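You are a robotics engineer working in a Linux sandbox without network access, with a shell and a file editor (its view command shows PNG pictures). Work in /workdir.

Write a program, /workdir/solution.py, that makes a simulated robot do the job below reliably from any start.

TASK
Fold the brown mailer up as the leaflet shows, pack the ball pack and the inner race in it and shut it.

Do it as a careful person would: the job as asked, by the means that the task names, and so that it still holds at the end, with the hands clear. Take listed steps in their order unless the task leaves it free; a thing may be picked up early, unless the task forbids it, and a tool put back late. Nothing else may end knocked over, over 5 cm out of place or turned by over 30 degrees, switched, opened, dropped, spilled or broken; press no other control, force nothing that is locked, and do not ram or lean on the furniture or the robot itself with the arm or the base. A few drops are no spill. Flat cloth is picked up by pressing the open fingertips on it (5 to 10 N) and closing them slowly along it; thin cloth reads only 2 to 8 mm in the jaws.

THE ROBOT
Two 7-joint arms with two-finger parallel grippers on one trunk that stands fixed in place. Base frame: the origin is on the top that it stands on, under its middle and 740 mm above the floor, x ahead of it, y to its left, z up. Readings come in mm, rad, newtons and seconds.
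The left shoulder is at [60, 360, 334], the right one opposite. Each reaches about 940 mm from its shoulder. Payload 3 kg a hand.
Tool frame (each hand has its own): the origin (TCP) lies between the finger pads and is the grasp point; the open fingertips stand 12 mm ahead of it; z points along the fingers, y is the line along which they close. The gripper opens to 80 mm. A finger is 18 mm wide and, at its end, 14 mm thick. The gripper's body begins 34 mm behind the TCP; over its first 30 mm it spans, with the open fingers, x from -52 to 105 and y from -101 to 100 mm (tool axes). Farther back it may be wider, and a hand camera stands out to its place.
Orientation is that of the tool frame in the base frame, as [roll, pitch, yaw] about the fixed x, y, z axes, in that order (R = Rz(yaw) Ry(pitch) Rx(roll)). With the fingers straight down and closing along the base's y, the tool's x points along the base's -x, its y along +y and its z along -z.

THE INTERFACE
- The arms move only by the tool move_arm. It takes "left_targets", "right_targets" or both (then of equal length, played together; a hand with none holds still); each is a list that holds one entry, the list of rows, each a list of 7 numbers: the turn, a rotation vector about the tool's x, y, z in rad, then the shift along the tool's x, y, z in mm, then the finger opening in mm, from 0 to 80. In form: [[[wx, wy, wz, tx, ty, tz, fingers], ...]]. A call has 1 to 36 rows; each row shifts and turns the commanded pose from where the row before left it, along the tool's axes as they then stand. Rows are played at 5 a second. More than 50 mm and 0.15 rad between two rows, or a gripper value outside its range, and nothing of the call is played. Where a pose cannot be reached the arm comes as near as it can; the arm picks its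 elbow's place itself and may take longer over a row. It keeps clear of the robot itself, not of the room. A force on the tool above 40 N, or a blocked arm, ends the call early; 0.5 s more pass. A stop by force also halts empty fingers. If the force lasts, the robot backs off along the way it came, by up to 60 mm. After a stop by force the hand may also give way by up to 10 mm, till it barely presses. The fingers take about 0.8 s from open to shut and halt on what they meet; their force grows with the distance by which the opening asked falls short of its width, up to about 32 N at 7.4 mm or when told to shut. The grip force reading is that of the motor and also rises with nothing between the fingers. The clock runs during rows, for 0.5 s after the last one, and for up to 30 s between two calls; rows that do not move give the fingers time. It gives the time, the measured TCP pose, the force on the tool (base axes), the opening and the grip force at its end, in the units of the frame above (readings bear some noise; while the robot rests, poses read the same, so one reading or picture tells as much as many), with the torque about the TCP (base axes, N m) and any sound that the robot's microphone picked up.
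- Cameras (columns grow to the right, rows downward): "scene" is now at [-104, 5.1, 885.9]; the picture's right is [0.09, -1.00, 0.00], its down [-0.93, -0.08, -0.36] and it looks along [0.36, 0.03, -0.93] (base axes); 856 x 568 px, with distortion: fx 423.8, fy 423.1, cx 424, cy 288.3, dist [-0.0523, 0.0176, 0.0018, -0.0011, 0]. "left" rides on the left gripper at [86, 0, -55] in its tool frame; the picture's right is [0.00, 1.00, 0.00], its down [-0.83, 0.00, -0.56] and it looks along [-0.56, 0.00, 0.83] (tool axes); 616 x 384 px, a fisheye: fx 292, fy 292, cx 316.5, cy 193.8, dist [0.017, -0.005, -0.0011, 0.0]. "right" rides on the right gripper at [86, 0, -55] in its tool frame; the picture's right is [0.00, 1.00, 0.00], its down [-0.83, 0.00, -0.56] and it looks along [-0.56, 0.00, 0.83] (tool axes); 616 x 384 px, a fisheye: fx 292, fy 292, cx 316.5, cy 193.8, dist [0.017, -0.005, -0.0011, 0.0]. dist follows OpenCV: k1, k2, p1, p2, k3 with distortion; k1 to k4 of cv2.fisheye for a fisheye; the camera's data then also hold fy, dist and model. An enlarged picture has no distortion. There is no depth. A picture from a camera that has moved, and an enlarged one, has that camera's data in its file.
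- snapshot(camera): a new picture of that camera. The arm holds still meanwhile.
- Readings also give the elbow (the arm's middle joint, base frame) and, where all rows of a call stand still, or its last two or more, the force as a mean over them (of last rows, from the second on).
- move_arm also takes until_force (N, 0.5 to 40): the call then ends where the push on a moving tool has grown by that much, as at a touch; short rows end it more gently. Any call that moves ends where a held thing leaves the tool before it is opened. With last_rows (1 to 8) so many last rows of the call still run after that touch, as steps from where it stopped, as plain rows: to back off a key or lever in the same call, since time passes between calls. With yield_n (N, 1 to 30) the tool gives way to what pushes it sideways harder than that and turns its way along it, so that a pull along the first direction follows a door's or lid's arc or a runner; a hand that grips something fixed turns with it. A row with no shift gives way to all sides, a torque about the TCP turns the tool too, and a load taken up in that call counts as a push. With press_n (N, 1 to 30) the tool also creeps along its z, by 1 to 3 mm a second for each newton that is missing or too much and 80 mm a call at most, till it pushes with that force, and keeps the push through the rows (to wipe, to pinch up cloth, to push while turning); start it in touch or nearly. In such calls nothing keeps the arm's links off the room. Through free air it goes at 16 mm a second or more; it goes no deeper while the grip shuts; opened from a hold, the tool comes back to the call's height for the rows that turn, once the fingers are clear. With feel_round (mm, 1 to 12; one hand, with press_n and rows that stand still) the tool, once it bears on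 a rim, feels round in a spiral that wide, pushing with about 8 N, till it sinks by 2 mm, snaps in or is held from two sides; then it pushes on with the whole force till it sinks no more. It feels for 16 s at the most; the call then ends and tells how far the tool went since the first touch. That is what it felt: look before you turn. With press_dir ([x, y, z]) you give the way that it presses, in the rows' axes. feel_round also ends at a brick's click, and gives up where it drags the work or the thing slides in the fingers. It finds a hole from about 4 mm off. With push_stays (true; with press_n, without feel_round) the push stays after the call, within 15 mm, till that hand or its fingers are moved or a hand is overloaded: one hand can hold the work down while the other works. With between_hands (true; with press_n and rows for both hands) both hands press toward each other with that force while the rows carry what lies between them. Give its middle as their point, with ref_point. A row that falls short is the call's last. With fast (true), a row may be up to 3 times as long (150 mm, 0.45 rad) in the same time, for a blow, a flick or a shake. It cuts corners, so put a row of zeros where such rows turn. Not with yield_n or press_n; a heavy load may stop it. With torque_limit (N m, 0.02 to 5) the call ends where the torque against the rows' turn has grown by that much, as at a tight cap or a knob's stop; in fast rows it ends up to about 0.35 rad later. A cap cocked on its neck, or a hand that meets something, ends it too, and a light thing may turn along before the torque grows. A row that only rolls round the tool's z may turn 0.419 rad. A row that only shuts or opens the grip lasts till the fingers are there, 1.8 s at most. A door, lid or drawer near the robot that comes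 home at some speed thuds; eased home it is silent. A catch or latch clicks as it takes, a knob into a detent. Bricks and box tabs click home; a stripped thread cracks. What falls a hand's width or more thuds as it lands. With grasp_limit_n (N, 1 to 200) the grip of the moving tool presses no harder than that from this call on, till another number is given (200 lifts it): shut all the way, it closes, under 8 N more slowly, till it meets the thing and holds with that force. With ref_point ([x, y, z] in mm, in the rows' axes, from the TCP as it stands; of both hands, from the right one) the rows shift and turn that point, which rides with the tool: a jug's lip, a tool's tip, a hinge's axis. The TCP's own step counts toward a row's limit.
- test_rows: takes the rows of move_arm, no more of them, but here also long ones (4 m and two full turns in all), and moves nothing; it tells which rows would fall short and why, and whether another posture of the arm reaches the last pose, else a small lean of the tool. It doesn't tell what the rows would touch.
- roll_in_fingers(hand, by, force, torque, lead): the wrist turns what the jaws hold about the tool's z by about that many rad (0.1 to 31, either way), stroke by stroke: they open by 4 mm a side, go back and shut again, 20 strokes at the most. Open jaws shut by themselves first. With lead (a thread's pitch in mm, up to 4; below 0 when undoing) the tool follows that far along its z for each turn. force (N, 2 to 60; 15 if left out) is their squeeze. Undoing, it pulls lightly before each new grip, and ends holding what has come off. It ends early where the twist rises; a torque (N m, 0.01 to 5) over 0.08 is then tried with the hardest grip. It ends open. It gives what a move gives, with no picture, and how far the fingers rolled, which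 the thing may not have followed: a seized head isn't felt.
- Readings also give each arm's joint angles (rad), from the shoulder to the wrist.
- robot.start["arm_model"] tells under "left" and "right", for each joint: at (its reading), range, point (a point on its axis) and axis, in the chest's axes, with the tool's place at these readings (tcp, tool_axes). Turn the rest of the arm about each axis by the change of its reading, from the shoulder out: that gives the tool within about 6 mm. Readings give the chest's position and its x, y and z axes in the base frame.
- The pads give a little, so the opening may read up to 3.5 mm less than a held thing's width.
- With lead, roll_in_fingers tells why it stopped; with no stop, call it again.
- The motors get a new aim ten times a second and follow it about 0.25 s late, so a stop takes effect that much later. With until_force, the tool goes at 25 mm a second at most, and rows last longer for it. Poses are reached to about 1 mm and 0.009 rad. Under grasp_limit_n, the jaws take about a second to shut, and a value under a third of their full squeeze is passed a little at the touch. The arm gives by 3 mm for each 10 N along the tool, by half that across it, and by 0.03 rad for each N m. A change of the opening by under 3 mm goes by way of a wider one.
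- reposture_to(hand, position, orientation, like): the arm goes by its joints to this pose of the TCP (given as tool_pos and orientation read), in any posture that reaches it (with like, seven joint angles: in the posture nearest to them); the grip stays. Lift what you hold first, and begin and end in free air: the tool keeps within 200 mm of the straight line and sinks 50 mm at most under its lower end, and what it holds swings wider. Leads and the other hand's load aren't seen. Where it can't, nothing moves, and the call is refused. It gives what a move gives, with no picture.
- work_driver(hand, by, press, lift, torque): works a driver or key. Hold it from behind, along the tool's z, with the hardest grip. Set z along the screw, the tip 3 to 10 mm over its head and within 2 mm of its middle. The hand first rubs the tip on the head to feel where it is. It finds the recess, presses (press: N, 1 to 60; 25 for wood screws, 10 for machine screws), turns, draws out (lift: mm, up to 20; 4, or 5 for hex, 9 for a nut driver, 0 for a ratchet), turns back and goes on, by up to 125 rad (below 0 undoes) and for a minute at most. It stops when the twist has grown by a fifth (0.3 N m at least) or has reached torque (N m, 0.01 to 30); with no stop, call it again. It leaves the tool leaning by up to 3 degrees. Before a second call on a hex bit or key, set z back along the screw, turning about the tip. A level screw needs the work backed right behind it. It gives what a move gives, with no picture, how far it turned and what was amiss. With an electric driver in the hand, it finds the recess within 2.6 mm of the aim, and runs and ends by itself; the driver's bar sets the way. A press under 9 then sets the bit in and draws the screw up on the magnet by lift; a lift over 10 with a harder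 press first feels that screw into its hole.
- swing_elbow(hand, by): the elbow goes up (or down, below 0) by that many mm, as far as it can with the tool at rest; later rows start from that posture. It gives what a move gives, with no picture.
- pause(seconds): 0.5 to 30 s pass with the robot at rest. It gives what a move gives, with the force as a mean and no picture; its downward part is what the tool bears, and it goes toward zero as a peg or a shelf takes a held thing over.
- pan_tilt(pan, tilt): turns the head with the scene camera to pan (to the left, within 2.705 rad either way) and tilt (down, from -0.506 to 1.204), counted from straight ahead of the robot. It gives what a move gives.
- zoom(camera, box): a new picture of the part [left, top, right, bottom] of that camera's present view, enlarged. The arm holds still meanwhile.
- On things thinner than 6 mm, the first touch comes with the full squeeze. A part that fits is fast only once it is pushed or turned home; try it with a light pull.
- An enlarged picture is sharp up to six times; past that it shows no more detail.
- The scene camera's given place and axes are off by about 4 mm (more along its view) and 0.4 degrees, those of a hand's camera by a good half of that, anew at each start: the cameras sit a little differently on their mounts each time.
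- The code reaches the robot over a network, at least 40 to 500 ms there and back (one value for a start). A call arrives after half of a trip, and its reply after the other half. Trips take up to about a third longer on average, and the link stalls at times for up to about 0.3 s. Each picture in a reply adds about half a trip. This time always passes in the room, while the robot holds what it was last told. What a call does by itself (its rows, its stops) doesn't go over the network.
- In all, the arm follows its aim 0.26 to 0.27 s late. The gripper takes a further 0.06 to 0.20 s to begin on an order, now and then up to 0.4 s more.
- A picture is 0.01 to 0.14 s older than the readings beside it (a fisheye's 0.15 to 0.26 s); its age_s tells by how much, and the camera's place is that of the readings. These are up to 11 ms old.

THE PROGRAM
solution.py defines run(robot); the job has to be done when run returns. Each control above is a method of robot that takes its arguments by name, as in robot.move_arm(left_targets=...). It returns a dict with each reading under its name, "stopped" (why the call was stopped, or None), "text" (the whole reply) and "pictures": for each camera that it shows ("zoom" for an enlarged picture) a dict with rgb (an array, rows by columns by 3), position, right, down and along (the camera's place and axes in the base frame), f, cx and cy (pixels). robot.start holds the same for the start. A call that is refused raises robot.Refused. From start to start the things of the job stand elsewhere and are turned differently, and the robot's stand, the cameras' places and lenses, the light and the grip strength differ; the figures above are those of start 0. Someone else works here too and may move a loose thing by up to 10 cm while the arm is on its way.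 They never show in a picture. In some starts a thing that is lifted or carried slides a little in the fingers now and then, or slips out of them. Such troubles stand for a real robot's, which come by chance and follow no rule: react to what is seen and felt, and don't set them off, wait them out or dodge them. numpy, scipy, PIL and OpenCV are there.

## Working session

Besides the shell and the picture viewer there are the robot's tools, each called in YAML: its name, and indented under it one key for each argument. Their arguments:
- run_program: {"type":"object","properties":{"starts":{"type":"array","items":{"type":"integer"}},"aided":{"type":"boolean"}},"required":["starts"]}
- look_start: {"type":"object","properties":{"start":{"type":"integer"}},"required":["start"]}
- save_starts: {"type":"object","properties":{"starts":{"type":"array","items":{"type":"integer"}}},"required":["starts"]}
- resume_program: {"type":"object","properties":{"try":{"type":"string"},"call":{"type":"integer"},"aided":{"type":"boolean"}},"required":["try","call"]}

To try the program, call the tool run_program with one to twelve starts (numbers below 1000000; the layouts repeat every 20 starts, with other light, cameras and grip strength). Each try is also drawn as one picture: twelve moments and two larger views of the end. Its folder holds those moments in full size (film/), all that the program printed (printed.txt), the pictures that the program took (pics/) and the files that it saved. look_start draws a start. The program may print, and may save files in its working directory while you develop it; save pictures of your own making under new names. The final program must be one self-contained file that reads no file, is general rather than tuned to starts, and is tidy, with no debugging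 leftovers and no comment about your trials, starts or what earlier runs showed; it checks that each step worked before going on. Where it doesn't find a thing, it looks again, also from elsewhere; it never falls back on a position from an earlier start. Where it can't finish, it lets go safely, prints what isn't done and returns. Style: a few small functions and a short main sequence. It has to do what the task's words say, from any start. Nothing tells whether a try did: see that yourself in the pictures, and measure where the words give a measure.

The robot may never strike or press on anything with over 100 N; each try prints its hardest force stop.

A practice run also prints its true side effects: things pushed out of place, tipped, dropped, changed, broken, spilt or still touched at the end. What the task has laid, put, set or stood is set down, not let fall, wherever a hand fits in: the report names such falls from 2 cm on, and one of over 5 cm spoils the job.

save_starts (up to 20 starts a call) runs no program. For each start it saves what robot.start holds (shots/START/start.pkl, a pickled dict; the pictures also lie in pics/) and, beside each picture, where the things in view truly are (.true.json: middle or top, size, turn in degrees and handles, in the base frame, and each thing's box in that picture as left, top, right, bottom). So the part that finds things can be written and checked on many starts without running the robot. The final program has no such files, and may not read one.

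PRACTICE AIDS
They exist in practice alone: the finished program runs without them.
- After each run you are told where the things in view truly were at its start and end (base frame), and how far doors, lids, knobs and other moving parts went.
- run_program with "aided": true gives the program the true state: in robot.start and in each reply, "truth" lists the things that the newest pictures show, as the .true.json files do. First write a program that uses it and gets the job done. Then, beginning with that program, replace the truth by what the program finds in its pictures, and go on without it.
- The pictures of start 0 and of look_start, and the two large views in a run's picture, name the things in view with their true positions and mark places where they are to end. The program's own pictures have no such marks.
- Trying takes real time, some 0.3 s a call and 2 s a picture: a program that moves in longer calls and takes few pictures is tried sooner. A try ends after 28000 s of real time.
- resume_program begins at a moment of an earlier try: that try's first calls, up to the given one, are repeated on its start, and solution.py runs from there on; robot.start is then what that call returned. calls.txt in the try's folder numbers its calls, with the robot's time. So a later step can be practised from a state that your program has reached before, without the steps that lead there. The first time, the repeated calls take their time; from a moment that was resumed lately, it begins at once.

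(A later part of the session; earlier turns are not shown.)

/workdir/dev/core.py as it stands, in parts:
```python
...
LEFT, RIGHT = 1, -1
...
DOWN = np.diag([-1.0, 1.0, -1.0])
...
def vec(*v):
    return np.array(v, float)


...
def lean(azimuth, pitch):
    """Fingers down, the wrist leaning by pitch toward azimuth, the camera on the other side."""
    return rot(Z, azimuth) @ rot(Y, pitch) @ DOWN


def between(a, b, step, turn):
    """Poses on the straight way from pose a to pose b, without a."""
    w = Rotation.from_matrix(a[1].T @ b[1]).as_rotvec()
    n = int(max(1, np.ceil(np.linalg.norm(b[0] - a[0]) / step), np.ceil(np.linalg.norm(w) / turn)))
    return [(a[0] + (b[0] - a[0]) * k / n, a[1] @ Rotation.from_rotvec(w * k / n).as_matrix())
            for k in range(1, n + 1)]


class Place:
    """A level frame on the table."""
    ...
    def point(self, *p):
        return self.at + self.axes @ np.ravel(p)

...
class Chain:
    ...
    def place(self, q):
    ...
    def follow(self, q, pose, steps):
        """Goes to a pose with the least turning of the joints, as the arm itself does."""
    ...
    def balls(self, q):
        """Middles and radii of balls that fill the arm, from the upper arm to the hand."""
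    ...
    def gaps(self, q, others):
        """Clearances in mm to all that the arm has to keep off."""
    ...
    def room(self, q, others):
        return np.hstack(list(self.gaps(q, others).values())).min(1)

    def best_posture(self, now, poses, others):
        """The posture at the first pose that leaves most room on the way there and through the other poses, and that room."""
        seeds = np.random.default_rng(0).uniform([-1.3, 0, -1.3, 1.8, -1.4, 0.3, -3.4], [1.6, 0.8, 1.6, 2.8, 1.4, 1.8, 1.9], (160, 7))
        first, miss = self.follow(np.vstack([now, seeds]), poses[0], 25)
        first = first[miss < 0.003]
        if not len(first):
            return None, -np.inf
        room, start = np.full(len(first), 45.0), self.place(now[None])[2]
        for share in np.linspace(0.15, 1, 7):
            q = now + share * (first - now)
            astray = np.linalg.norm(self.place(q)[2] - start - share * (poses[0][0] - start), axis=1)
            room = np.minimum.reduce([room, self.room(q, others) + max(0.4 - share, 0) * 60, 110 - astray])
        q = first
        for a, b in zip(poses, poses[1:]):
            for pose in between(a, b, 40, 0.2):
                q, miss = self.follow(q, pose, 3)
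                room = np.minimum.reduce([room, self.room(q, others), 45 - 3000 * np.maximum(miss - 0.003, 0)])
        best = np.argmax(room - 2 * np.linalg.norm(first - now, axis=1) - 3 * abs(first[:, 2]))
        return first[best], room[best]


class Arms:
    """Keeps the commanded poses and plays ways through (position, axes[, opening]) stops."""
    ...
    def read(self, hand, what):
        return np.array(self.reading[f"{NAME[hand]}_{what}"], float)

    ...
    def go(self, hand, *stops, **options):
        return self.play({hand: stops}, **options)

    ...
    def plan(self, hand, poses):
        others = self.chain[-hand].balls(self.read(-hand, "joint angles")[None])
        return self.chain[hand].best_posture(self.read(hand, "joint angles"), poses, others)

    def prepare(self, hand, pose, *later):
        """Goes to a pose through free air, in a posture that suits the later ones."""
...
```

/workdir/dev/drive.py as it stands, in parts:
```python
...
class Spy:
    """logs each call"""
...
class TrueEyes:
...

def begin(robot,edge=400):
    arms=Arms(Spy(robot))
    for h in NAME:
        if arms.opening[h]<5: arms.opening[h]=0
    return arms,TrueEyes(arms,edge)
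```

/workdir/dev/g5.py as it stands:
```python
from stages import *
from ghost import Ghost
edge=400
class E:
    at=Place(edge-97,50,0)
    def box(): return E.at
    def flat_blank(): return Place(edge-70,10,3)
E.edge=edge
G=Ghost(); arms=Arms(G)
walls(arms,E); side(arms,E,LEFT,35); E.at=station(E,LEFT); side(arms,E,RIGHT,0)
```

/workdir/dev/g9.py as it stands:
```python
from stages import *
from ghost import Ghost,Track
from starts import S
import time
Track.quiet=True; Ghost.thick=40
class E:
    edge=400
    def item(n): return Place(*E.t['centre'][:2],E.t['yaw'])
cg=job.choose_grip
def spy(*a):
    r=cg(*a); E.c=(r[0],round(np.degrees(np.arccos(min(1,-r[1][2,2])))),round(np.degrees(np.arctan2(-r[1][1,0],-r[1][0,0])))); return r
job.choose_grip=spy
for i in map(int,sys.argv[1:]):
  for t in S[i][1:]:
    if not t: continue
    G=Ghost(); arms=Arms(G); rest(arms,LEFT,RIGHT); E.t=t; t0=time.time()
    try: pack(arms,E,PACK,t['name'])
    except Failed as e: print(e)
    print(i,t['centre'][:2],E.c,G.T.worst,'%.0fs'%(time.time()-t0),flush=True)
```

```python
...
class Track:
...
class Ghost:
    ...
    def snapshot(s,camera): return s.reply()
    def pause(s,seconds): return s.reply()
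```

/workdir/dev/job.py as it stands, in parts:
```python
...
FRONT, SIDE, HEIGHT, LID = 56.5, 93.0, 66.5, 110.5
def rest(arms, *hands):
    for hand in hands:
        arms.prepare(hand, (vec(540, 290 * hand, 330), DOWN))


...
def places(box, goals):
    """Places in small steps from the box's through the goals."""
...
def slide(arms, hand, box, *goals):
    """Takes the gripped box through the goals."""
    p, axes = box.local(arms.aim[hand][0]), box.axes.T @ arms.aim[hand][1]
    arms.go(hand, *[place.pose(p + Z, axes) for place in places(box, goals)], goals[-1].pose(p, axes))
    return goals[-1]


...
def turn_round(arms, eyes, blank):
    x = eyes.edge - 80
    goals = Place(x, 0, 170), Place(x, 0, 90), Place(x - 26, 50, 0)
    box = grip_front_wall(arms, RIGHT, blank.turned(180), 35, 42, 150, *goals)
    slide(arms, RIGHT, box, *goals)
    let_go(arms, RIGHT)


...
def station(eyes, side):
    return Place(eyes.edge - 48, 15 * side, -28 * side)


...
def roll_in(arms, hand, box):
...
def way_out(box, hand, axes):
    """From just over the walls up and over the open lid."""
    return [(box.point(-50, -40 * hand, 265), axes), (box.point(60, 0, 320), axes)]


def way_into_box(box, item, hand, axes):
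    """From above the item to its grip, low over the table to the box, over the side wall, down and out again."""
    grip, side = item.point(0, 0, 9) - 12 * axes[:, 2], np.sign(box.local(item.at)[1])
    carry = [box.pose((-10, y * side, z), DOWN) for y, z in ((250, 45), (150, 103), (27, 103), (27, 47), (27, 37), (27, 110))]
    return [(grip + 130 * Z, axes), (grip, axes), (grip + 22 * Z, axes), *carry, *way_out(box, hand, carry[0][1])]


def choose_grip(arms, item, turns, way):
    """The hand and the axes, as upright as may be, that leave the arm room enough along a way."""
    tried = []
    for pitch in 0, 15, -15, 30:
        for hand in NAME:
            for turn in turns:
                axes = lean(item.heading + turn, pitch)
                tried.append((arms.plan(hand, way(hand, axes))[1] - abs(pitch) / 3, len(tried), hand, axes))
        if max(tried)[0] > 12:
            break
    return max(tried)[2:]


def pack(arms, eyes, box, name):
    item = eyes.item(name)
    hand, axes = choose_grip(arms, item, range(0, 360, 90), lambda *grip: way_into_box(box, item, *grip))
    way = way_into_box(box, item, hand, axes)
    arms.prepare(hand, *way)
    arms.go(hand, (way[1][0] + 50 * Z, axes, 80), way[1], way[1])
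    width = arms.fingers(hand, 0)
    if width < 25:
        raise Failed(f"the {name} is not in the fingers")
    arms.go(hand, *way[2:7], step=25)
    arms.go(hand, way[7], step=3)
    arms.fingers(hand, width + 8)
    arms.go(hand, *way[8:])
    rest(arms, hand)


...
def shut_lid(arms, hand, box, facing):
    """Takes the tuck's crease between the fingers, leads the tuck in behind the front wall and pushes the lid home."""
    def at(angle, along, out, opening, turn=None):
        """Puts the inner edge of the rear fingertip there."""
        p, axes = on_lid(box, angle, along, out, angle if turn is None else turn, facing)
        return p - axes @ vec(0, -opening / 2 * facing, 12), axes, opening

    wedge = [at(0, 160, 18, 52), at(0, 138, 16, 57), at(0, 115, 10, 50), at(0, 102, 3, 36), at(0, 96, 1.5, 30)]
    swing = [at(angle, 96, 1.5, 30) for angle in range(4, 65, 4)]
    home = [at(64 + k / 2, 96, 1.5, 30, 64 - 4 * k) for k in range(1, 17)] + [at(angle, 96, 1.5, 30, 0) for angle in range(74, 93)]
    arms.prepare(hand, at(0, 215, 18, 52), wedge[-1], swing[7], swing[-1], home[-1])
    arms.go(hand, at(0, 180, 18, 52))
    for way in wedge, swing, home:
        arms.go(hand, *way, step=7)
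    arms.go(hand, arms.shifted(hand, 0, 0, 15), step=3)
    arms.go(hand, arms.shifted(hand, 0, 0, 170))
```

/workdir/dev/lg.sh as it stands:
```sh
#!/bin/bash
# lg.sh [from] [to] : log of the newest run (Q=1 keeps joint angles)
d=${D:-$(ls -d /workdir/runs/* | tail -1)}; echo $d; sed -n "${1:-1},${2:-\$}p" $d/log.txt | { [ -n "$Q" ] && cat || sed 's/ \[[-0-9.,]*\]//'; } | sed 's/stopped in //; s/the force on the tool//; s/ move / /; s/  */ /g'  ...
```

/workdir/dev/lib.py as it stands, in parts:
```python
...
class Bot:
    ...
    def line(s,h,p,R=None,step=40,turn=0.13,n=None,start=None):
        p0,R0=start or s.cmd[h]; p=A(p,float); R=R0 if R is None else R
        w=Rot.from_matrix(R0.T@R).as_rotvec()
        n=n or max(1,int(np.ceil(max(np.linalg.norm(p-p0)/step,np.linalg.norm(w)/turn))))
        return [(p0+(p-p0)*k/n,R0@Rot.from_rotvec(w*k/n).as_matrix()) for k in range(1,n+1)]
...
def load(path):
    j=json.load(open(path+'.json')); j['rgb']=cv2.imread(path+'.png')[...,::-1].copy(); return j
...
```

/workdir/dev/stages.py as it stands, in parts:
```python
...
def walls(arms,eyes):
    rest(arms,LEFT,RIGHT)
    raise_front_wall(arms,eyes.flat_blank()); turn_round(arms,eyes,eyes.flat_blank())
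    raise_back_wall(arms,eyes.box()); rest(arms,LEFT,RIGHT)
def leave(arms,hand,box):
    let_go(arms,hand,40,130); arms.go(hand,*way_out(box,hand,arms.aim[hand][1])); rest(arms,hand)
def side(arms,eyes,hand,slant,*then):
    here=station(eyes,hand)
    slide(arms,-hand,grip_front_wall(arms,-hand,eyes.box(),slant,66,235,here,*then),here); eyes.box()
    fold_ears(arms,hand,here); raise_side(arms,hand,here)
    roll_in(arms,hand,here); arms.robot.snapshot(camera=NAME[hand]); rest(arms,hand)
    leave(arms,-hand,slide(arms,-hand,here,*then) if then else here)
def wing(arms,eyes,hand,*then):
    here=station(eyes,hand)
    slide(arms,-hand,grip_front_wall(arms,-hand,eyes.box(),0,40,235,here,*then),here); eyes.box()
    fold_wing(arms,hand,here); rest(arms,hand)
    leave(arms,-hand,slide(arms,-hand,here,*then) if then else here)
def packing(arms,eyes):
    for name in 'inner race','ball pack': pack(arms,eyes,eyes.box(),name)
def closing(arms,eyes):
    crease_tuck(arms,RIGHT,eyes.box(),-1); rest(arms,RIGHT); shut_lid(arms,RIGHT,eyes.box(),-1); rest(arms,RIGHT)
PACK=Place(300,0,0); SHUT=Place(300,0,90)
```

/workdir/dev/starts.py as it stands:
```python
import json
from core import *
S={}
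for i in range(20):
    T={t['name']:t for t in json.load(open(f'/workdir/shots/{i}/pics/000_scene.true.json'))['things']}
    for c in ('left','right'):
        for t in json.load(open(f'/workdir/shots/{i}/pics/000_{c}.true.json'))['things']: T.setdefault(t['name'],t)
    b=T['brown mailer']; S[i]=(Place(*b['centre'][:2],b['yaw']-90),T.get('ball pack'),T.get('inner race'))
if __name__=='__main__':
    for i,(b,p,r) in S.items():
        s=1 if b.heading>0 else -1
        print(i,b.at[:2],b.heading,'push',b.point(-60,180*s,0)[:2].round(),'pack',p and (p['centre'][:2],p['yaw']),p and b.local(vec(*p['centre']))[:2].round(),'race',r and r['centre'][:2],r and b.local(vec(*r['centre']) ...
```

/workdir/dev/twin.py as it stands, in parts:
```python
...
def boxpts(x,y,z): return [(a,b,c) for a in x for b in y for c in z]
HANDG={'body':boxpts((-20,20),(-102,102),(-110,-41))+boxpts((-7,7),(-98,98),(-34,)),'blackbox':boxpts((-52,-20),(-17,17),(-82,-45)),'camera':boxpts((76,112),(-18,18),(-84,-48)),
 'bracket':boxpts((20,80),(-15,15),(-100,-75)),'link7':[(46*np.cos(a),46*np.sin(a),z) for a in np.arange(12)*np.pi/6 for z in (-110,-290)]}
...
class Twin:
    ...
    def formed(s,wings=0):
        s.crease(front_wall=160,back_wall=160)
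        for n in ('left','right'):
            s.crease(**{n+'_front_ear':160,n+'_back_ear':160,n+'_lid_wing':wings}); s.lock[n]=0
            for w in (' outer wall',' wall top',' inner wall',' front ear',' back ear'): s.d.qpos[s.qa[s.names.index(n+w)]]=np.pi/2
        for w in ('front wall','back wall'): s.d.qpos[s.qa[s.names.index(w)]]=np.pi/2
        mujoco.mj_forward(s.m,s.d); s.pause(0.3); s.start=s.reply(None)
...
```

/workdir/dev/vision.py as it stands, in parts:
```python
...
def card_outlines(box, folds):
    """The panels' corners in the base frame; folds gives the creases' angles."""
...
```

```bash
cd /workdir/dev; python - <<'E'
s=open('job.py').read()
s=s.replace("goals = Place(x, 0, 170), Place(x, 0, 90), Place(x - 26, 50, 0)","goals = Place(x, 0, 170), Place(x, -30, 135), Place(x, -70, 90), Place(x - 10, -30, 45), Place(x - 26, 0, 12), Place(x - 26, 50, 0)")
open('job.py','w').write(s)
E
cat > g10.py <<'E'
from stages import *
from ghost import Ghost,Track
import ghost,twin,vision,pickle
from starts import S
from scipy.spatial import ConvexHull
edge=400; low=[]; cards=[]
def hand_pts(gap):
    P=[twin.HANDG[k] for k in('body','blackbox','camera','link7')]+[np.array(twin.FING[k])*[1,s,1]+[0,s*gap/2,0] for k in('tip','stem') for s in(1,-1)]
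    return [np.array(p,float) for p in P]
row=Track.row
def spy(s,h,p,R):
    row(s,h,p,R)
    for P in hand_pts(G.gap[h]):
        W=P@R.T+p
        if W[:,2].min()<27:
            Q=(W[:,None]+np.linspace(0,1,9)[:,None,None,None]*(W[None]-W[:,None])).reshape(-1,3); Q=Q[Q[:,2]<27]
            low.append(Q[:,:2])
Track.row=spy
sl=job.slide
def slide2(arms,hand,box,*goals):
    for b in job.places(box,goals): cards.extend(o[:,:2] for o in vision.card_outlines(b,E.folds) if o[:,2].min()<20 and o[:,2].max()<30)
    return sl(arms,hand,box,*goals)
job.slide=slide2; import stages; stages.slide=slide2
class E:
    at=Place(edge-97,50,0); folds={'front':54}
    def box(): return E.at
    def flat_blank(): return Place(edge-70,0,3)
E.edge=edge
G=Ghost(); arms=Arms(G)
walls(arms,E); E.folds={'front':90,'back':90}; side(arms,E,LEFT,35); E.at=station(E,LEFT); E.folds[('outer',1)]=90; side(arms,E,RIGHT,0,PACK)
E.at=PACK; E.folds[('outer',-1)]=90; wing(arms,E,RIGHT); E.at=station(E,RIGHT); wing(arms,E,LEFT,Place(300,0,0),SHUT); E.at=SHUT; closing(arms,E)
img=np.full((700,1100,3),255,np.uint8); px=lambda P:np.c_[550-P[:,1],600-P[:,0]].round().astype(np.int32)
for P in cards: cv2.fillPoly(img,[px(P)],(150,200,230))
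for P in low:
    if len(P)>2: cv2.fillConvexPoly(img,cv2.convexHull(px(P)),(200,150,150))
cv2.line(img,(0,200),(1100,200),0); 
for y in(360,-360): cv2.circle(img,(550-y,540),80,0)
for v in range(-500,501,100): cv2.putText(img,str(v),(535-v,690),0,0.4,0); cv2.putText(img,str(v),(0,604-v),0,0.4,0)
for i,(b,p,r) in S.items():
    for t,rad in((p,33),(r,23)):
        if t: c=tuple(px(np.array([t['centre']]))[0].tolist()); cv2.circle(img,c,rad,(0,0,200)); cv2.putText(img,str(i),(c[0]-6,c[1]+4),0,0.4,0)
cv2.imwrite('../pics/m.png',img)
E
time python g10.py
```

```text
  [arm] turn_round:118/grip_front:92 {'astray': 75} {}
  [arm] raise_back:137/hold_down:44 {'r stops': 10} {'r': [0.7, -0.3, 0.0, 3.0, 0.0, 0.5, -0.9]}
  [arm] raise_back:144/lift_off:52 {'r stops': 10} {'r': [0.7, -0.2, 0.0, 3.0, 0.0, 0.4, -0.9]}
  [arm] grip_front:92 {'astray': 74} {}
  [arm]  {'l cell': 12} {'l': [1.6, -0.3, -0.8, 2.4, -0.3, 0.8, -0.1]}
  [arm] rest:8 {'astray': 74} {}
  [arm] shut_lid:279 {'r leaflet': 2, 'r mast': -29} {'r': [-0.3, -0.7, 1.3, 2.3, 0.7, 1.2, 0.5]}
  [arm] shut_lid:282 {'r twist': 9} {'r': [-0.6, -0.6, 1.6, 2.4, 0.8, 0.9, 0.4]}
real	0m36.776s
user	0m33.909s
sys	0m2.139s
```

View /workdir/pics/m.png

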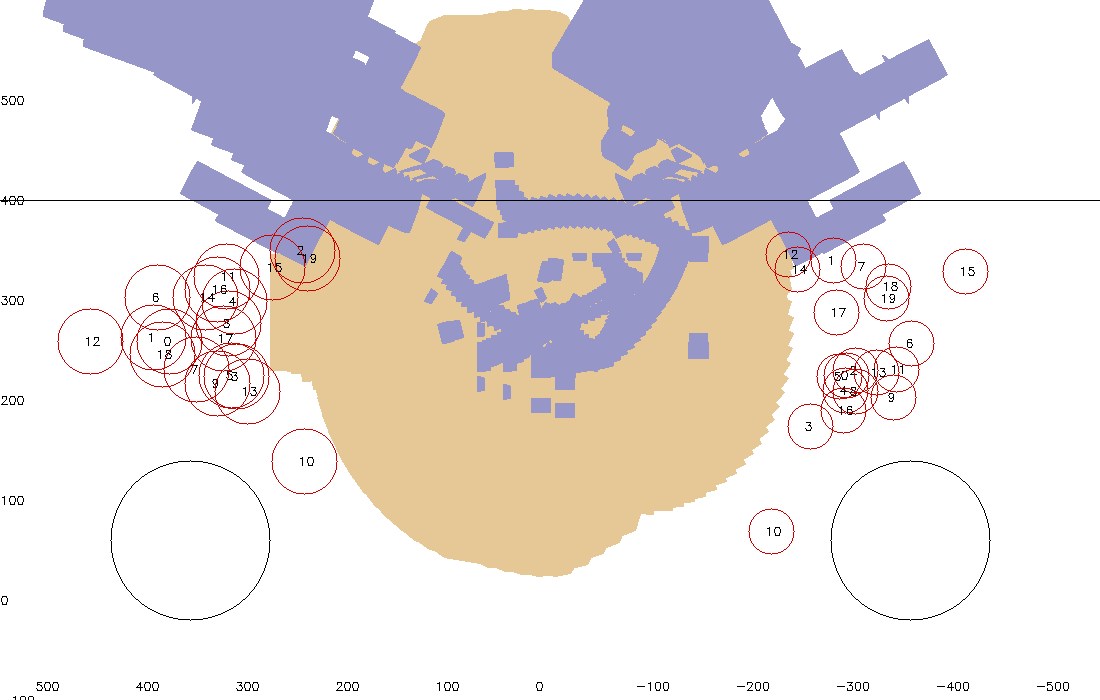

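```bash
cd /workdir/dev; cat > t8.py <<'E'
from stages import *
import twin,time,pickle
if os.path.exists('log.txt'): os.remove('log.txt')
cyl=[(22.5*np.cos(a),22.5*np.sin(a),z) for a in np.arange(12)*np.pi/6 for z in(-10,10)]
b=Place(320,0,90) if 'w' not in sys.argv[1] else Place(352,-15,28)
T=twin.Twin(*b.at[:2],270+b.heading,400,{'inner race':(b.point(-10,-27,13.1),0,cyl,0.12),'ball pack':(b.point(-10,27,12.6),b.heading,twin.boxpts((-27,27),(-19,19),(-9.5,9.5)),0.05)})
T.formed(0 if 'w' in sys.argv[1] else 170)
arms=Arms(Spy(T)); eyes=TrueEyes(arms); arms.robot.chunk=6
try:
    rest(arms,LEFT,RIGHT); T.film=True
    if 'w' in sys.argv[1]: wing(arms,eyes,RIGHT)
    else: closing(arms,eyes)
except Failed as e: print('FAILED',e)
pickle.dump(T.frames,open('/tmp/f8.pkl','wb'))
E
time python t8.py c; sed 's/ \[[-0-9.,]*\]//; s/ [lr][oti][0-9]*\b//g; s/ [lr][fb]e[0-9]*//g' log.txt | cut -c1-150
```

```text
  [hits] shut_lid:282 ('tuck/0', 'Hright body')
FAILED stopped: right hand force passed its limit at 40 N
1 1 repo rest:8 l p[540.0,289.9,330.0] F[0,0,0] g80.0  | F88 B88 rw93 lw93 @320,0,2 y0 t0
2 1 repo rest:8 r p[540.0,-290.0,330.0] F[0,0,0] g80.0  | F88 B88 rw93 lw93 @320,0,2 y0 t0
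3 1 snap    | F88 B88 rw93 lw93 @320,0,2 y0 t0
4 1 repo crease_tuck:260 r p[319.9,56.5,295.0] F[0,0,0] g80.0  | F88 B88 rw93 lw93 @320,0,2 y0 t0
5 2 move crease_tuck:261 r p[320.0,56.5,225.0] F[0,0,0] g50.0   | F88 B88 rw93 lw93 @320,0,2 y0 t0
6 3 move crease_tuck:262 r p[320.0,56.5,225.0] F[0,0,0] g3.1   | F88 B90 rw93 lw93 @320,0,2 y0 t0
7 5 move crease_tuck:264 r p[320.0,31.4,218.1] F[0,-1,0] g3.1   | F88 B91 L7 T22 rw93 lw93 @320,18,2 y0 t1
8 7 move crease_tuck:264 r p[320.0,11.5,194.2] F[0,0,1] g3.1   | F88 B91 L8 T59 rw93 lw93 @320,19,2 y0 t1
9 8 move crease_tuck:264 r p[320.0,8.5,178.8] F[0,0,1] g3.1   | F88 B91 L8 T78 rw93 lw93 @320,20,2 y0 t1
10 10 move crease_tuck:264 r p[320.0,19.7,207.7] F[0,1,0] g3.0   | F88 B91 L4 T45 rw93 lw93 @320,12,2 y0 t1
11 11 move crease_tuck:264 r p[320.0,23.3,211.4] F[0,1,0] g3.1   | F88 B91 T40 rw93 lw93 @320,8,2 y0 t1
12 12 move crease_tuck:265 r p[320.0,23.2,211.5] F[0,0,0] g40.0   | F88 B88 T40 rw93 lw93 @320,8,2 y0 t0
13 13 move crease_tuck:266 r p[320.0,-18.5,254.7] F[0,0,0] g40.0   | F88 B88 T40 rw93 lw93 @320,8,2 y0 t0
14 13 repo rest:8 r p[540.0,-290.0,330.0] F[0,0,0] g40.0  | F88 B88 T40 rw93 lw93 @320,8,2 y0 t0
15 13 snap    | F88 B88 T40 rw93 lw93 @320,8,2 y0 t0
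16 14 repo shut_lid:279 r p[319.9,56.9,293.5] F[0,0,0] g40.0  | F88 B88 T40 rw93 lw93 @320,8,2 y0 t0
17 14 move shut_lid:280 r p[320.0,56.9,258.5] F[0,0,0] g52.0   | F88 B88 T40 rw93 lw93 @320,8,2 y0 t0
18 16 move shut_lid:282 r p[320.0,53.5,222.0] F[0,0,0] g55.7   | F88 B88 T40 rw93 lw93 @320,8,2 y0 t0
19 18 move shut_lid:282 r p[320.0,49.9,187.3] F[0,0,1] g43.0   | F88 B88 T44 rw93 lw93 @320,8,2 y0 t0
20 19 move shut_lid:282 r p[320.1,51.1,187.1] F[0,0,1] g30.0  stopped: right hand force passed its limit at 40 N | F88 B90 T44 rw93 lw93 @320,8,2 y0 t
real	0m41.289s
user	0m40.781s
sys	0m0.475s
```

```bash
cd /workdir/dev; python - <<'E'
s=open('job.py').read()
s=s.replace("    wedge = [at(0, 160, 18, 52), at(0, 138, 16, 57), at(0, 115, 10, 50), at(0, 102, 3, 36), at(0, 96, 1.5, 30)]\n",
"""    wedge = [at(0, LID + 2 + 43 * np.cos(a), 60 - 43 * np.sin(a), 46) for a in np.radians(np.linspace(10, 90, 11))]
    wedge += [at(0, 103, 13, 42), at(0, 97, 7, 36), at(0, 96, 1.5, 30)]
""")
s=s.replace("arms.prepare(hand, at(0, 215, 18, 52), wedge[-1]","arms.prepare(hand, at(0, 215, 52, 46), wedge[-1]").replace("arms.go(hand, at(0, 180, 18, 52))","arms.go(hand, at(0, 170, 52, 46))")
open('job.py','w').write(s)
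E
time python t8.py c; sed 's/ \[[-0-9.,]*\]//; s/ [lr][oti][0-9]*\b//g; s/ [lr][fb]e[0-9]*//g' log.txt | cut -c1-150 | tail -n +15
```

```text
15 13 snap    | F88 B88 T40 rw93 lw93 @320,8,2 y0 t0
16 14 repo shut_lid:280 r p[319.9,93.9,293.5] F[0,0,0] g40.0  | F88 B88 T40 rw93 lw93 @320,8,2 y0 t0
17 14 move shut_lid:281 r p[320.0,93.9,248.5] F[0,0,0] g46.0   | F88 B88 T40 rw93 lw93 @320,8,2 y0 t0
18 16 move shut_lid:283 r p[320.0,77.9,226.6] F[0,0,0] g46.0   | F88 B88 T40 rw93 lw93 @320,8,2 y0 t0
19 18 move shut_lid:283 r p[320.0,59.3,198.2] F[0,0,4] g46.0   | F88 B91 L7 T63 rw93 lw93 @320,8,2 y0 t0
20 19 move shut_lid:283 r p[320.0,51.3,176.1] F[0,-1,5] g30.1   | F88 B90 L3 T117 rw93 lw93 @320,8,2 y0 t0
21 21 move shut_lid:283 r p[320.0,29.1,170.8] F[0,0,5] g30.3   | F88 B91 L11 T117 rw93 lw93 @320,8,2 y0 t0
22 23 move shut_lid:283 r p[320.0,8.1,161.2] F[0,-1,5] g30.4   | F88 B91 L23 T117 rw93 lw93 @320,8,2 y0 t0
23 25 move shut_lid:283 r p[320.0,-10.4,147.4] F[0,-2,5] g30.5   | F88 B91 L35 T117 rw93 lw93 @320,8,2 y0 t0
24 26 move shut_lid:283 r p[320.0,-25.0,129.5] F[0,-2,3] g30.6   | F88 B91 L47 T116 rw93 lw93 @320,10,2 y0 t0
25 28 move shut_lid:283 r p[320.0,-35.9,109.3] F[0,-2,2] g30.6   | F88 B91 L59 T116 rw93 lw93 @320,10,2 y360 t0
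26 29 move shut_lid:283 r p[320.0,-38.6,102.1] F[0,-1,2] g30.6   | F88 B91 L63 T116 rw93 lw93 @320,10,2 y360 t0
27 31 move shut_lid:283 r p[320.0,-42.4,105.7] F[0,-1,3] g30.2   | F88 B91 L66 T104 rw93 lw93 @320,10,2 y360 t0
28 32 move shut_lid:283 r p[320.0,-42.6,108.9] F[0,0,2] g30.1   | F88 B91 L68 T104 rw93 lw93 @320,10,2 y360 t0
29 34 move shut_lid:283 r p[320.0,-42.5,105.4] F[0,0,2] g30.0   | F88 B91 L74 T102 rw93 lw93 @320,10,2 y360 t0
30 36 move shut_lid:283 r p[320.0,-44.7,95.5] F[0,0,2] g30.0   | F88 B91 L80 T98 rw93 lw93 @320,10,2 y360 t0
31 37 move shut_lid:283 r p[320.0,-45.9,85.4] F[0,0,1] g30.0   | F88 B91 L86 T94 rw93 lw93 @320,10,2 y360 t0
32 39 move shut_lid:283 r p[320.0,-46.2,77.0] F[0,0,1] g30.0   | F88 B91 L91 T89 rw93 lw93 @320,10,2 y360 t0
33 40 move shut_lid:284 r p[320.0,-46.1,91.9] F[0,0,1] g30.0   | F88 B91 L82 T97 rw93 lw93 @320,10,2 y360 t0
34 42 move shut_lid:285 r p[320.0,-46.1,261.6] F[0,0,0] g30.0   | F88 B91 L82 T97 rw93 lw93 @320,10,2 y360 t0
35 42 repo rest:8 r p[540.0,-290.0,330.0] F[0,0,0] g30.0  | F88 B91 L82 T97 rw93 lw93 @320,10,2 y360 t0
real	1m36.671s
user	1m35.456s
sys	0m0.678s
```

```bash
cd /workdir/dev; python - <<'E'
s=open('job.py').read()
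s=s.replace("((250, 45), (150, 103), (27, 103), (27, 47), (27, 37), (27, 110))]","((255, 45), (150, 103), (27, 103), (27, 47), (27, 37), (27, 110))]")
s=s.replace("(grip + 22 * Z, axes), *carry,","(grip + 22 * Z, axes), (carry[0][0], axes), *carry,")
s=s.replace("*way[2:7], step=25)\n    arms.go(hand, way[7], step=3)","*way[2:8], step=25)\n    arms.go(hand, way[8], step=3)").replace("arms.go(hand, *way[8:])","arms.go(hand, *way[9:])")
open('job.py','w').write(s)
E
sed -i 's/SHUT=Place(300,0,90)/SHUT=Place(320,0,90)/' stages.py
export OMP_NUM_THREADS=1; (python t8.py w; sed 's/ \[[-0-9.,]*\]//; s/ [lr][oti][0-9]*\b//g; s/ [lr][fb]e[0-9]*//g; s/ l p[^r]*r p/ r p/' log.txt | cut -c1-150 | tail -n +8) > /tmp/a.txt 2>&1 &
cat > g11.py <<'E'
from stages import *
from ghost import Ghost,Track
G=Ghost(); arms=Arms(G)
for idle in [(540,290,330),(560,380,450),(450,400,560),(620,400,330),(380,380,640)]:
  for hand,xy,az in [(RIGHT,(259,381),123),(RIGHT,(303,393),76),(RIGHT,(303,393),166),(LEFT,(257,-361),-159),(LEFT,(314,-338),-96)]:
    rest(arms,hand); arms.prepare(-hand,(vec(idle[0],-hand*idle[1],idle[2]),DOWN))
    way=way_into_box(PACK,Place(*xy,0),hand,lean(az,0))
    like,room=arms.plan(hand,way); c=arms.chain[hand]; o=arms.chain[-hand].balls(arms.read(-hand,'joint angles')[None])
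    g={k:round(v.min()) for k,v in c.gaps(like[None],o).items() if v.min()<25}
    q=like[None]; w={}
    for n,(a,b) in enumerate(zip(way,way[1:])):
        for pose in between(a,b,40,.2):
            q,m=c.follow(q,pose,3)
            for k,v in c.gaps(q,o).items():
                if v.min()<min(20,w.get(k,(99,))[0]): w[k]=(round(v.min()),n)
    print(idle,xy,az,round(room),g,w,flush=True)
E
python g11.py; wait; cat /tmp/a.txt
```

```text
(540, 290, 330) (259, 381) 123 -11 {'foot': 23} {'mast': (-6, 9)}
(540, 290, 330) (303, 393) 76 -32 {} {'mast': (-1, 9)}
(540, 290, 330) (303, 393) 166 -16 {} {'mast': (-6, 9)}
(540, 290, 330) (257, -361) -159 -2 {} {}
(540, 290, 330) (314, -338) -96 2 {'arm': 11} {}
(560, 380, 450) (259, 381) 123 -11 {'foot': 23} {'mast': (-6, 9)}
(560, 380, 450) (303, 393) 76 -20 {} {'mast': (-1, 9)}
(560, 380, 450) (303, 393) 166 -16 {} {'mast': (-6, 9)}
(560, 380, 450) (257, -361) -159 -2 {} {}
(560, 380, 450) (314, -338) -96 9 {} {}
(450, 400, 560) (259, 381) 123 -11 {'foot': 23} {'mast': (-6, 9)}
(450, 400, 560) (303, 393) 76 -20 {} {'mast': (-1, 9)}
(450, 400, 560) (303, 393) 166 -16 {} {'mast': (-6, 9)}
  [arm]  {'r post': 5} {'r': [-0.1, -0.5, 0.0, 2.0, 0.0, 1.7, -0.1]}
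(450, 400, 560) (257, -361) -159 -14 {} {}
  [arm]  {'r post': 5} {'r': [-0.1, -0.5, 0.0, 2.0, 0.0, 1.7, -0.1]}
(450, 400, 560) (314, -338) -96 9 {} {}
(620, 400, 330) (259, 381) 123 -11 {'foot': 23} {'mast': (-6, 9)}
(620, 400, 330) (303, 393) 76 -20 {} {'mast': (-1, 9)}
(620, 400, 330) (303, 393) 166 -16 {} {'mast': (-6, 9)}
(620, 400, 330) (257, -361) -159 -2 {} {}
(620, 400, 330) (314, -338) -96 9 {} {}
  [arm]  {'astray': 73} {}
(380, 380, 640) (259, 381) 123 -11 {'foot': 23} {'mast': (-6, 9)}
(380, 380, 640) (303, 393) 76 -20 {} {'mast': (-1, 9)}
(380, 380, 640) (303, 393) 166 -16 {} {'mast': (-6, 9)}
  [arm]  {'r post': 15, 'r leaflet': 15} {'r': [-0.5, -0.6, 0.2, 1.8, 0.1, 1.9, -0.2]}
(380, 380, 640) (257, -361) -159 -22 {} {}
(380, 380, 640) (314, -338) -96 9 {} {}
  [hits] fold_wing:174/fold_flap:159 ('lid/0', 'Hleft body')
8 6 move grip_front_w:96 l p[283.3,-6.2,39.0] F[0,-1,3] g3.2   | F90 B88 @352,-15,2 y298 t0
9 7 move slide:104 l p[283.3,-6.2,38.9] F[0,0,3] g3.2   | F90 B88 @352,-15,2 y298 t0
10 7 snap    | F90 B88 @352,-15,2 y298 t0
11 7 repo fold_wing:173 r p[545.6,-155.5,190.0] F[0,0,0] g80.0  | F90 B88 @352,-15,2 y298 t0
12 9 move fold_flap:158 r p[508.8,-83.1,126.1] F[0,0,0] g0.0   | F90 B88 @352,-15,2 y298 t0
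13 10 move fold_flap:159 r p[465.1,-106.5,126.1] F[3,1,0] g-0.0   | F91 B91 L3 rw8 @352,-16,3 y297 t1
14 12 move fold_flap:159 r p[423.9,-106.4,126.2] F[2,-2,0] g-0.0   | F90 B91 rw69 @352,-15,2 y298 t0
15 13 move fold_flap:159 r p[419.1,-95.3,126.2] F[1,-2,0] g-0.0   | F90 B91 rw84 @352,-14,2 y298 t0
16 15 move fold_flap:160 r p[443.9,-73.8,126.3] F[1,-2,0] g66.0   | F90 B90 rw92 @352,-14,2 y298 t0
17 16 move fold_flap:160 r p[436.6,-60.4,126.2] F[0,-2,0] g66.1   | F90 B88 rw111 @352,-14,2 y298 t0
18 17 move fold_flap:161 r p[437.1,-60.5,126.4] F[3,-2,1] g6.6   | F90 B91 rw167 @351,-14,2 y298 t0
19 18 move fold_flap:161 r p[437.0,-60.5,126.3] F[3,-2,1] g6.6   | F90 B91 rw167 @351,-14,2 y298 t0
20 20 move fold_flap:162 r p[465.6,-114.6,126.1] F[0,0,0] g37.5   | F90 B88 rw92 @352,-15,2 y298 t0
21 21 move fold_flap:162 r p[490.2,-161.0,126.1] F[0,0,0] g-0.0   | F90 B88 rw92 @352,-15,2 y298 t0
22 22 move fold_wing:175 r p[490.2,-161.0,196.1] F[0,0,0] g-0.0   | F90 B88 rw92 @352,-15,2 y298 t0
23 22 repo rest:8 r p[540.0,-290.0,330.0] F[0,0,0] g0.0  | F90 B88 rw92 @352,-15,2 y298 t0
24 24 move let_go:111 l p[283.3,-6.2,38.8] F[0,0,0] g40.0   | F88 B88 rw92 @352,-14,2 y298 t0
25 25 move let_go:112 l p[283.3,-6.2,130.0] F[0,0,0] g40.0   | F88 B88 rw92 @352,-14,2 y298 t0
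26 26 move  l p[365.8,-30.3,292.5] F[0,0,0] g40.0   | F88 B88 rw92 @352,-14,2 y298 t0
27 27 move  l p[405.0,13.2,320.0] F[0,0,0] g40.0   | F88 B88 rw92 @352,-14,2 y298 t0
28 28 repo rest:8 l p[540.0,289.9,330.0] F[0,0,0] g40.0  | F88 B88 rw92 @352,-14,2 y298 t0
```

```bash
cd /workdir/dev; python - <<'E'
s=open('core.py').read()
s=s.replace('''        return np.hstack(list(self.gaps(q, others).values())).min(1)''','''        return np.stack([gap.min(1) for gap in self.gaps(q, others).values()])''')
a=s.index("        room, start = np.full"); b=s.index("        best = np.argmax")
s=s[:a]+'''        rooms, start = [], self.place(now[None])[2]
        for share in np.linspace(0.15, 1, 7):
            q = now + share * (first - now)
            astray = np.linalg.norm(self.place(q)[2] - start - share * (poses[0][0] - start), axis=1)
            rooms.append([*self.room(q, others) + max(0.4 - share, 0) * 60, 110 - astray])
        q = first
        for a, b in zip(poses, poses[1:]):
            for pose in between(a, b, 40, 0.2):
                q, miss = self.follow(q, pose, 3)
                rooms.append([*self.room(q, others), 45 - 3000 * np.maximum(miss - 0.003, 0)])
        room = 45 - np.linalg.norm(np.maximum(45 - np.min(rooms, 0), 0), 4, axis=0)
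'''+s[b:]
open('core.py','w').write(s)
s=open('job.py').read()
s=s.replace("return [(grip + 130 * Z, axes), (grip, axes), (grip + 22 * Z, axes),","return [(carry[0][0] + 260 * Z, axes), (grip + 110 * Z, axes), (grip, axes), (grip + 22 * Z, axes),")
s=s.replace("arms.go(hand, (way[1][0] + 50 * Z, axes, 80), way[1], way[1])","arms.go(hand, (*way[1], 80), way[2], way[2])")
s=s.replace("*way[2:8], step=25)\n    arms.go(hand, way[8], step=3)","*way[3:9], step=25)\n    arms.go(hand, way[9], step=3)").replace("arms.go(hand, *way[9:])","arms.go(hand, *way[10:])")
s=s.replace("box.point(-50, -40 * hand, 265)","box.point(-35, -40 * hand, 265)")
s=s.replace("if max(tried)[0] > 12:","if max(tried)[0] > 0:")
open('job.py','w').write(s)
E
sed -i 's/PACK=Place(300,0,0)/PACK=Place(325,0,0)/' stages.py
export OMP_NUM_THREADS=1; (python g9.py 0 3 5 6 8; python g5.py) > /tmp/a.txt 2>&1 & python g9.py 10 12 13 15 18 > /tmp/b.txt 2>&1; wait; cat /tmp/a.txt /tmp/b.txt
```

```text
0 [259.0, 381.0] (-1, 0, 123) {'r arm': (12, 'pack:239')} 11s
0 [225.0, -296.0] (-1, 30, 29) {'r stops': (-3, 'pack:244')} 49s
3 [224.0, 314.0] (-1, 0, 106) {'r arm': (10, 'pack:239'), 'r foot': (6, 'pack:240')} 15s
3 [174.0, -260.0] (1, 0, -155) {'l arm': (-16, 'pack:239')} 49s
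5 [225.0, 319.0] (-1, 15, 93) {'r foot': (3, 'pack:240')} 37s
5 [224.0, -289.0] (1, 15, -35) {'l arm': (13, 'pack:239'), 'l foot': (-1, 'pack:240')} 43s
6 [303.0, 393.0] (-1, 0, 166) {} 15s
6 [257.0, -361.0] (1, 15, -69) {'l foot': (12, 'pack:240')} 43s
8 [277.0, 322.0] (-1, 0, 21) {} 10s
8 [209.0, -305.0] (1, 30, 62) {'l arm': (10, 'pack:239')} 48s
  [arm] turn_round:118/grip_front:92 {'astray': 75} {}
  [arm] raise_back:137/hold_down:44 {'r stops': 10} {'r': [0.7, -0.3, 0.0, 3.0, 0.0, 0.5, -0.9]}
  [arm] raise_back:144/lift_off:52 {'r stops': 10} {'r': [0.7, -0.2, 0.0, 3.0, 0.0, 0.4, -0.9]}
  [arm] grip_front:92 {'astray': 73} {}
  [arm]  {'l cell': 0} {'l': [1.7, -0.4, -0.9, 2.4, -0.3, 0.8, -0.0]}
10 [139.0, 246.0] (-1, 0, 126) {'r arm': (-1, 'pack:239'), 'r foot': (11, 'pack:240')} 14s
10 [69.0, -221.0] (1, 15, -97) {'l arm': (6, 'pack:239')} 54s
12 [259.0, 460.0] (-1, 15, 78) {'r foot': (-12, 'pack:240')} 54s
12 [346.0, -238.0] (1, 15, -58) {} 27s
13 [209.0, 303.0] (-1, 15, 99) {'r foot': (9, 'pack:240')} 33s
13 [228.0, -326.0] (-1, 30, 30) {'r stops': (-5, 'pack:240')} 45s
15 [333.0, 278.0] (-1, 0, 22) {} 12s
15 [329.0, -415.0] (1, 15, -84) {'l arm': (13, 'pack:239')} 37s
18 [246.0, 388.0] (-1, 0, 113) {'r arm': (14, 'pack:239'), 'r foot': (5, 'pack:240')} 15s
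18 [314.0, -338.0] (1, 15, -6) {'l arm': (0, 'pack:239')} 40s
```

```bash
cd /workdir; python - <<'E'
s=open('dev/drive.py').read()
s=s.replace("def begin(robot,edge=400):\n","def begin(robot,edge=400):\n    if 'arm_model' not in robot.start:\n        import pickle; robot.start['arm_model']=pickle.load(open('/workdir/shots/0/start.pkl','rb'))['arm_model']\n")
open('dev/drive.py','w').write(s)
E
cat > solution.py <<'E'
import sys; sys.path.insert(0,'/workdir/dev')
from stages import *
def run(robot):
    arms,eyes=begin(robot); arms.bearing.add(LEFT)
    here=station(eyes,RIGHT)
    try:
        arms.robot.chunk=5
        roll_in(arms,RIGHT,here); arms.robot.chunk=0; arms.robot.snapshot(camera='right'); rest(arms,RIGHT)
        if 'click' not in open('log.txt').read(): return
        leave(arms,LEFT,slide(arms,LEFT,here,PACK))
        packing(arms,eyes)
        wing(arms,eyes,RIGHT); wing(arms,eyes,LEFT,Place(320,0,0),SHUT)
        arms.robot.chunk=8
        closing(arms,eyes)
        arms.robot.pause(seconds=3)
    except Failed as e: print('FAILED',e)
    eyes.box()
E
```

```text
(no output)
```

resume_program:
  try: "044_start6"
  call: 131
  aided: true

```text
start 6: the program ran to its end; ended at 369 s after 17 calls; force stops 1, the hardest at 40 N; side effects: none; picture: runs/045_start6/film.png
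truly, at the start (base frame, mm): brown mailer middle [247.0, 30.0, 2.0], turned 111.0 degrees; ball pack middle [303.0, 393.0, 10.0], turned -104.0 degrees; brown mailer inside top [243.0, 29.0, 3.0], turned 111.0 degrees; inner race middle [257.0, -361.0, 10.0], turned -69.0 degrees; brown mailer left front ear middle [370.0, -46.0, 2.0], turned to -0.0 degrees (shut 90.0, open 0.0); brown mailer right front ear middle [288.0, 169.0, 2.0], turned to -0.0 degrees (shut 90.0, open 0.0); brown mailer left inner wall middle [317.0, -154.0, 2.0], turned to 0.0 degrees (shut 90.0, open 0.0); brown mailer left wall top middle [304.0, -121.0, 2.0], turned to 0.0 degrees (shut 90.0, open 0.0)
truly, at the end (base frame, mm): brown mailer middle [297.0, 54.0, 2.0], turned -131.0 degrees; ball pack middle [303.0, 393.0, 10.0], turned -104.0 degrees; brown mailer inside top [300.0, 51.0, 3.0], turned -131.0 degrees; inner race middle [257.0, -361.0, 10.0], turned -69.0 degrees; brown mailer lid middle [340.0, 16.0, 121.0], turned to 1.3 degrees (shut 90.0, open 0.0); brown mailer right lid wing middle [271.0, -64.0, 122.0], turned to 0.2 degrees (shut 90.0, open 0.0); brown mailer back wall middle [340.0, 16.0, 34.0], turned to 89.2 degrees (shut 90.0, open 0.0); brown mailer right back ear middle [271.0, -74.0, 33.0], turned to -16.0 degrees (shut 90.0, open 0.0); brown mailer front wall middle [242.0, 101.0, 29.0], turned to 59.3 degrees (shut 90.0, open 0.0); brown mailer right outer wall middle [215.0, -42.0, 2.0], turned to 0.0 degrees (shut 90.0, open 0.0); brown mailer right front ear middle [167.0, 14.0, 28.0], turned to 0.0 degrees (shut 90.0, open 0.0); brown mailer tuck flap middle [340.0, 17.0, 205.0], turned to 0.0 degrees (shut 90.0, open 0.0); brown mailer right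 wall top middle [191.0, -69.0, 2.0], turned to -0.3 degrees (shut 90.0, open 0.0); brown mailer left inner wall middle [370.0, 138.0, 71.0], turned to 63.7 degrees (shut 90.0, open 0.0); brown mailer left front ear middle [320.0, 159.0, 41.0], turned to 77.9 degrees (shut 90.0, open 0.0); brown mailer left lid wing middle [408.0, 98.0, 122.0], turned to 3.1 degrees (shut 90.0, open 0.0)
truly, parts that move: brown mailer left front ear turns from 90 (shut) to 0 (open) degrees: -0 at the start, -0 to 143 on the way, 77.9 at the end; brown mailer right front ear turns from 90 (shut) to 0 (open) degrees: -0 at the start, -0 to -0 on the way, 0 at the end; brown mailer left inner wall turns from 90 (shut) to 0 (open) degrees: 0 at the start, 0 to 109 on the way, 63.7 at the end; brown mailer left wall top turns from 90 (shut) to 0 (open) degrees: 0 at the start, -0.1 to 75.3 on the way, 40.3 at the end; brown mailer right outer wall turns from 90 (shut) to 0 (open) degrees: -0 at the start, -0.5 to 0.7 on the way, 0 at the end; brown mailer right wall top turns from 90 (shut) to 0 (open) degrees: 0 at the start, -0.7 to 0 on the way, -0.3 at the end; brown mailer front wall turns from 90 (shut) to 0 (open) degrees: 0 at the start, 0 to 113.9 on the way, 59.3 at the end; brown mailer right inner wall turns from 90 (shut) to 0 (open) degrees: 0 at the start, 0 to 0.7 on the way, 0.3 at the end
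```

```bash
cd /workdir; dev/lg.sh | cut -c1-220; cat runs/045_start6/printed.txt
```

```text
/workdir/runs/045_start6
1 342 roll_in:201 l p[272.8,15.5,92.2] F[0,0,0] g0.0 r p[404.7,-124.6,120.4] F[0,0,0] g80.0 | F60 B86 rbe-16 lfe78 li64 lbe82 @321,34,2 y231 t0
2 344 roll_in:201 l p[272.8,15.5,92.2] F[0,0,0] g0.0 r p[395.2,-108.4,99.6] F[0,0,0] g80.0 | F60 B88 rbe-16 lfe78 lbe85 li64 @315,40,2 y229 t0
3 346 roll_in:201 l p[272.8,15.5,92.2] F[0,0,0] g0.0 r p[393.1,-102.1,75.8] F[0,0,0] g80.0 | F60 B89 rbe-16 lfe78 lbe85 li64 @312,43,2 y228 t0
4 348 roll_in:201 l p[272.8,15.4,92.2] F[1,0,-1] g0.0 r p[388.7,-95.7,53.4] F[-1,0,-1] g58.0 | B90 F59 rbe-16 lbe86 lfe78 li64 @307,48,2 y227 t0
5 349 roll_in:201 l p[272.7,15.6,92.3] F[0,0,0] g0.0 r p[384.7,-89.0,39.9] F[1,0,1] g36.0 | B90 rbe-16 F59 lbe86 li64 lfe78 @298,54,2 y229 t0
6 351 roll_in:202 l p[272.8,15.5,92.1] F[0,0,0] g0.0 r p[387.7,-94.5,38.8] F[1,0,0] g10.0 | B89 rbe-16 F59 lbe85 li64 lfe78 @297,54,2 y229 t0
7 352 roll_in:202 l p[272.8,15.5,92.1] F[0,0,-1] g0.0 r p[388.7,-96.0,38.7] F[0,0,0] g7.7 | B89 rbe-16 F59 lbe85 li64 lfe78 @297,54,2 y229 t0
8 354 roll_in:203 l p[272.8,15.4,92.1] F[0,0,0] g0.0 r p[386.7,-92.4,38.7] F[0,0,1] g0.0 | B89 rbe-16 F59 lbe85 li64 lfe78 @297,54,2 y229 t0
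9 356 roll_in:204 l p[272.8,15.5,92.1] F[0,0,-1] g0.0 r p[388.3,-95.9,37.4] F[0,0,1] g6.0 | B89 rbe-16 F59 lbe85 li64 lfe78 @297,54,2 y229 t0
10 357 roll_in:204 l p[272.8,15.5,92.1] F[0,-1,0] g0.0 r p[388.7,-96.0,32.0] F[0,-1,0] g6.0 | B89 rbe-16 F59 lbe85 li64 lfe78 @297,54,2 y229 t0
11 359 roll_in:204 l p[272.8,15.5,92.2] F[-1,0,0] g0.0 r p[388.6,-96.0,27.7] F[1,0,0] g6.0 | B89 rbe-16 F59 lbe85 li64 lfe78 @297,54,2 y229 t0
12 361 roll_in:205 l p[272.8,15.5,92.2] F[1,0,0] g0.0 r p[388.6,-96.0,27.8] F[1,1,0] g0.0 | B89 rbe-16 F59 lbe85 li64 lfe78 @297,54,2 y229 t0
13 363 roll_in:206 l p[272.8,15.5,92.1] F[0,0,0] g0.0 r p[388.7,-96.0,27.8] F[1,0,0] g24.0 | B89 rbe-16 F59 lbe85 li64 lfe78 @297,54,2 y229 t0
14 364 roll_in:207 l p[272.8,15.4,92.1] F[0,0,0] g0.0 r p[388.1,-95.0,141.7] F[0,0,0] g40.0 | B89 rbe-16 F59 lbe85 li64 lfe78 @297,54,2 y229 t0
15 366 roll_in:207 l p[272.7,15.4,92.1] F[1,0,1] g0.0 r p[420.7,-155.2,272.1] F[0,1,0] g40.0 | B89 rbe-16 F59 lbe85 li64 lfe78 @297,54,2 y229 t0
16 0 snap | B89 rbe-16 F59 lbe85 li64 lfe78 @297,54,2 y229 t0
17 368 repo rest:8 r p[540.1,-290.7,329.8] F[0,0,0] g40.0 | B89 rbe-16 F59 lbe85 li64 lfe78 @297,54,2 y229 t0
```

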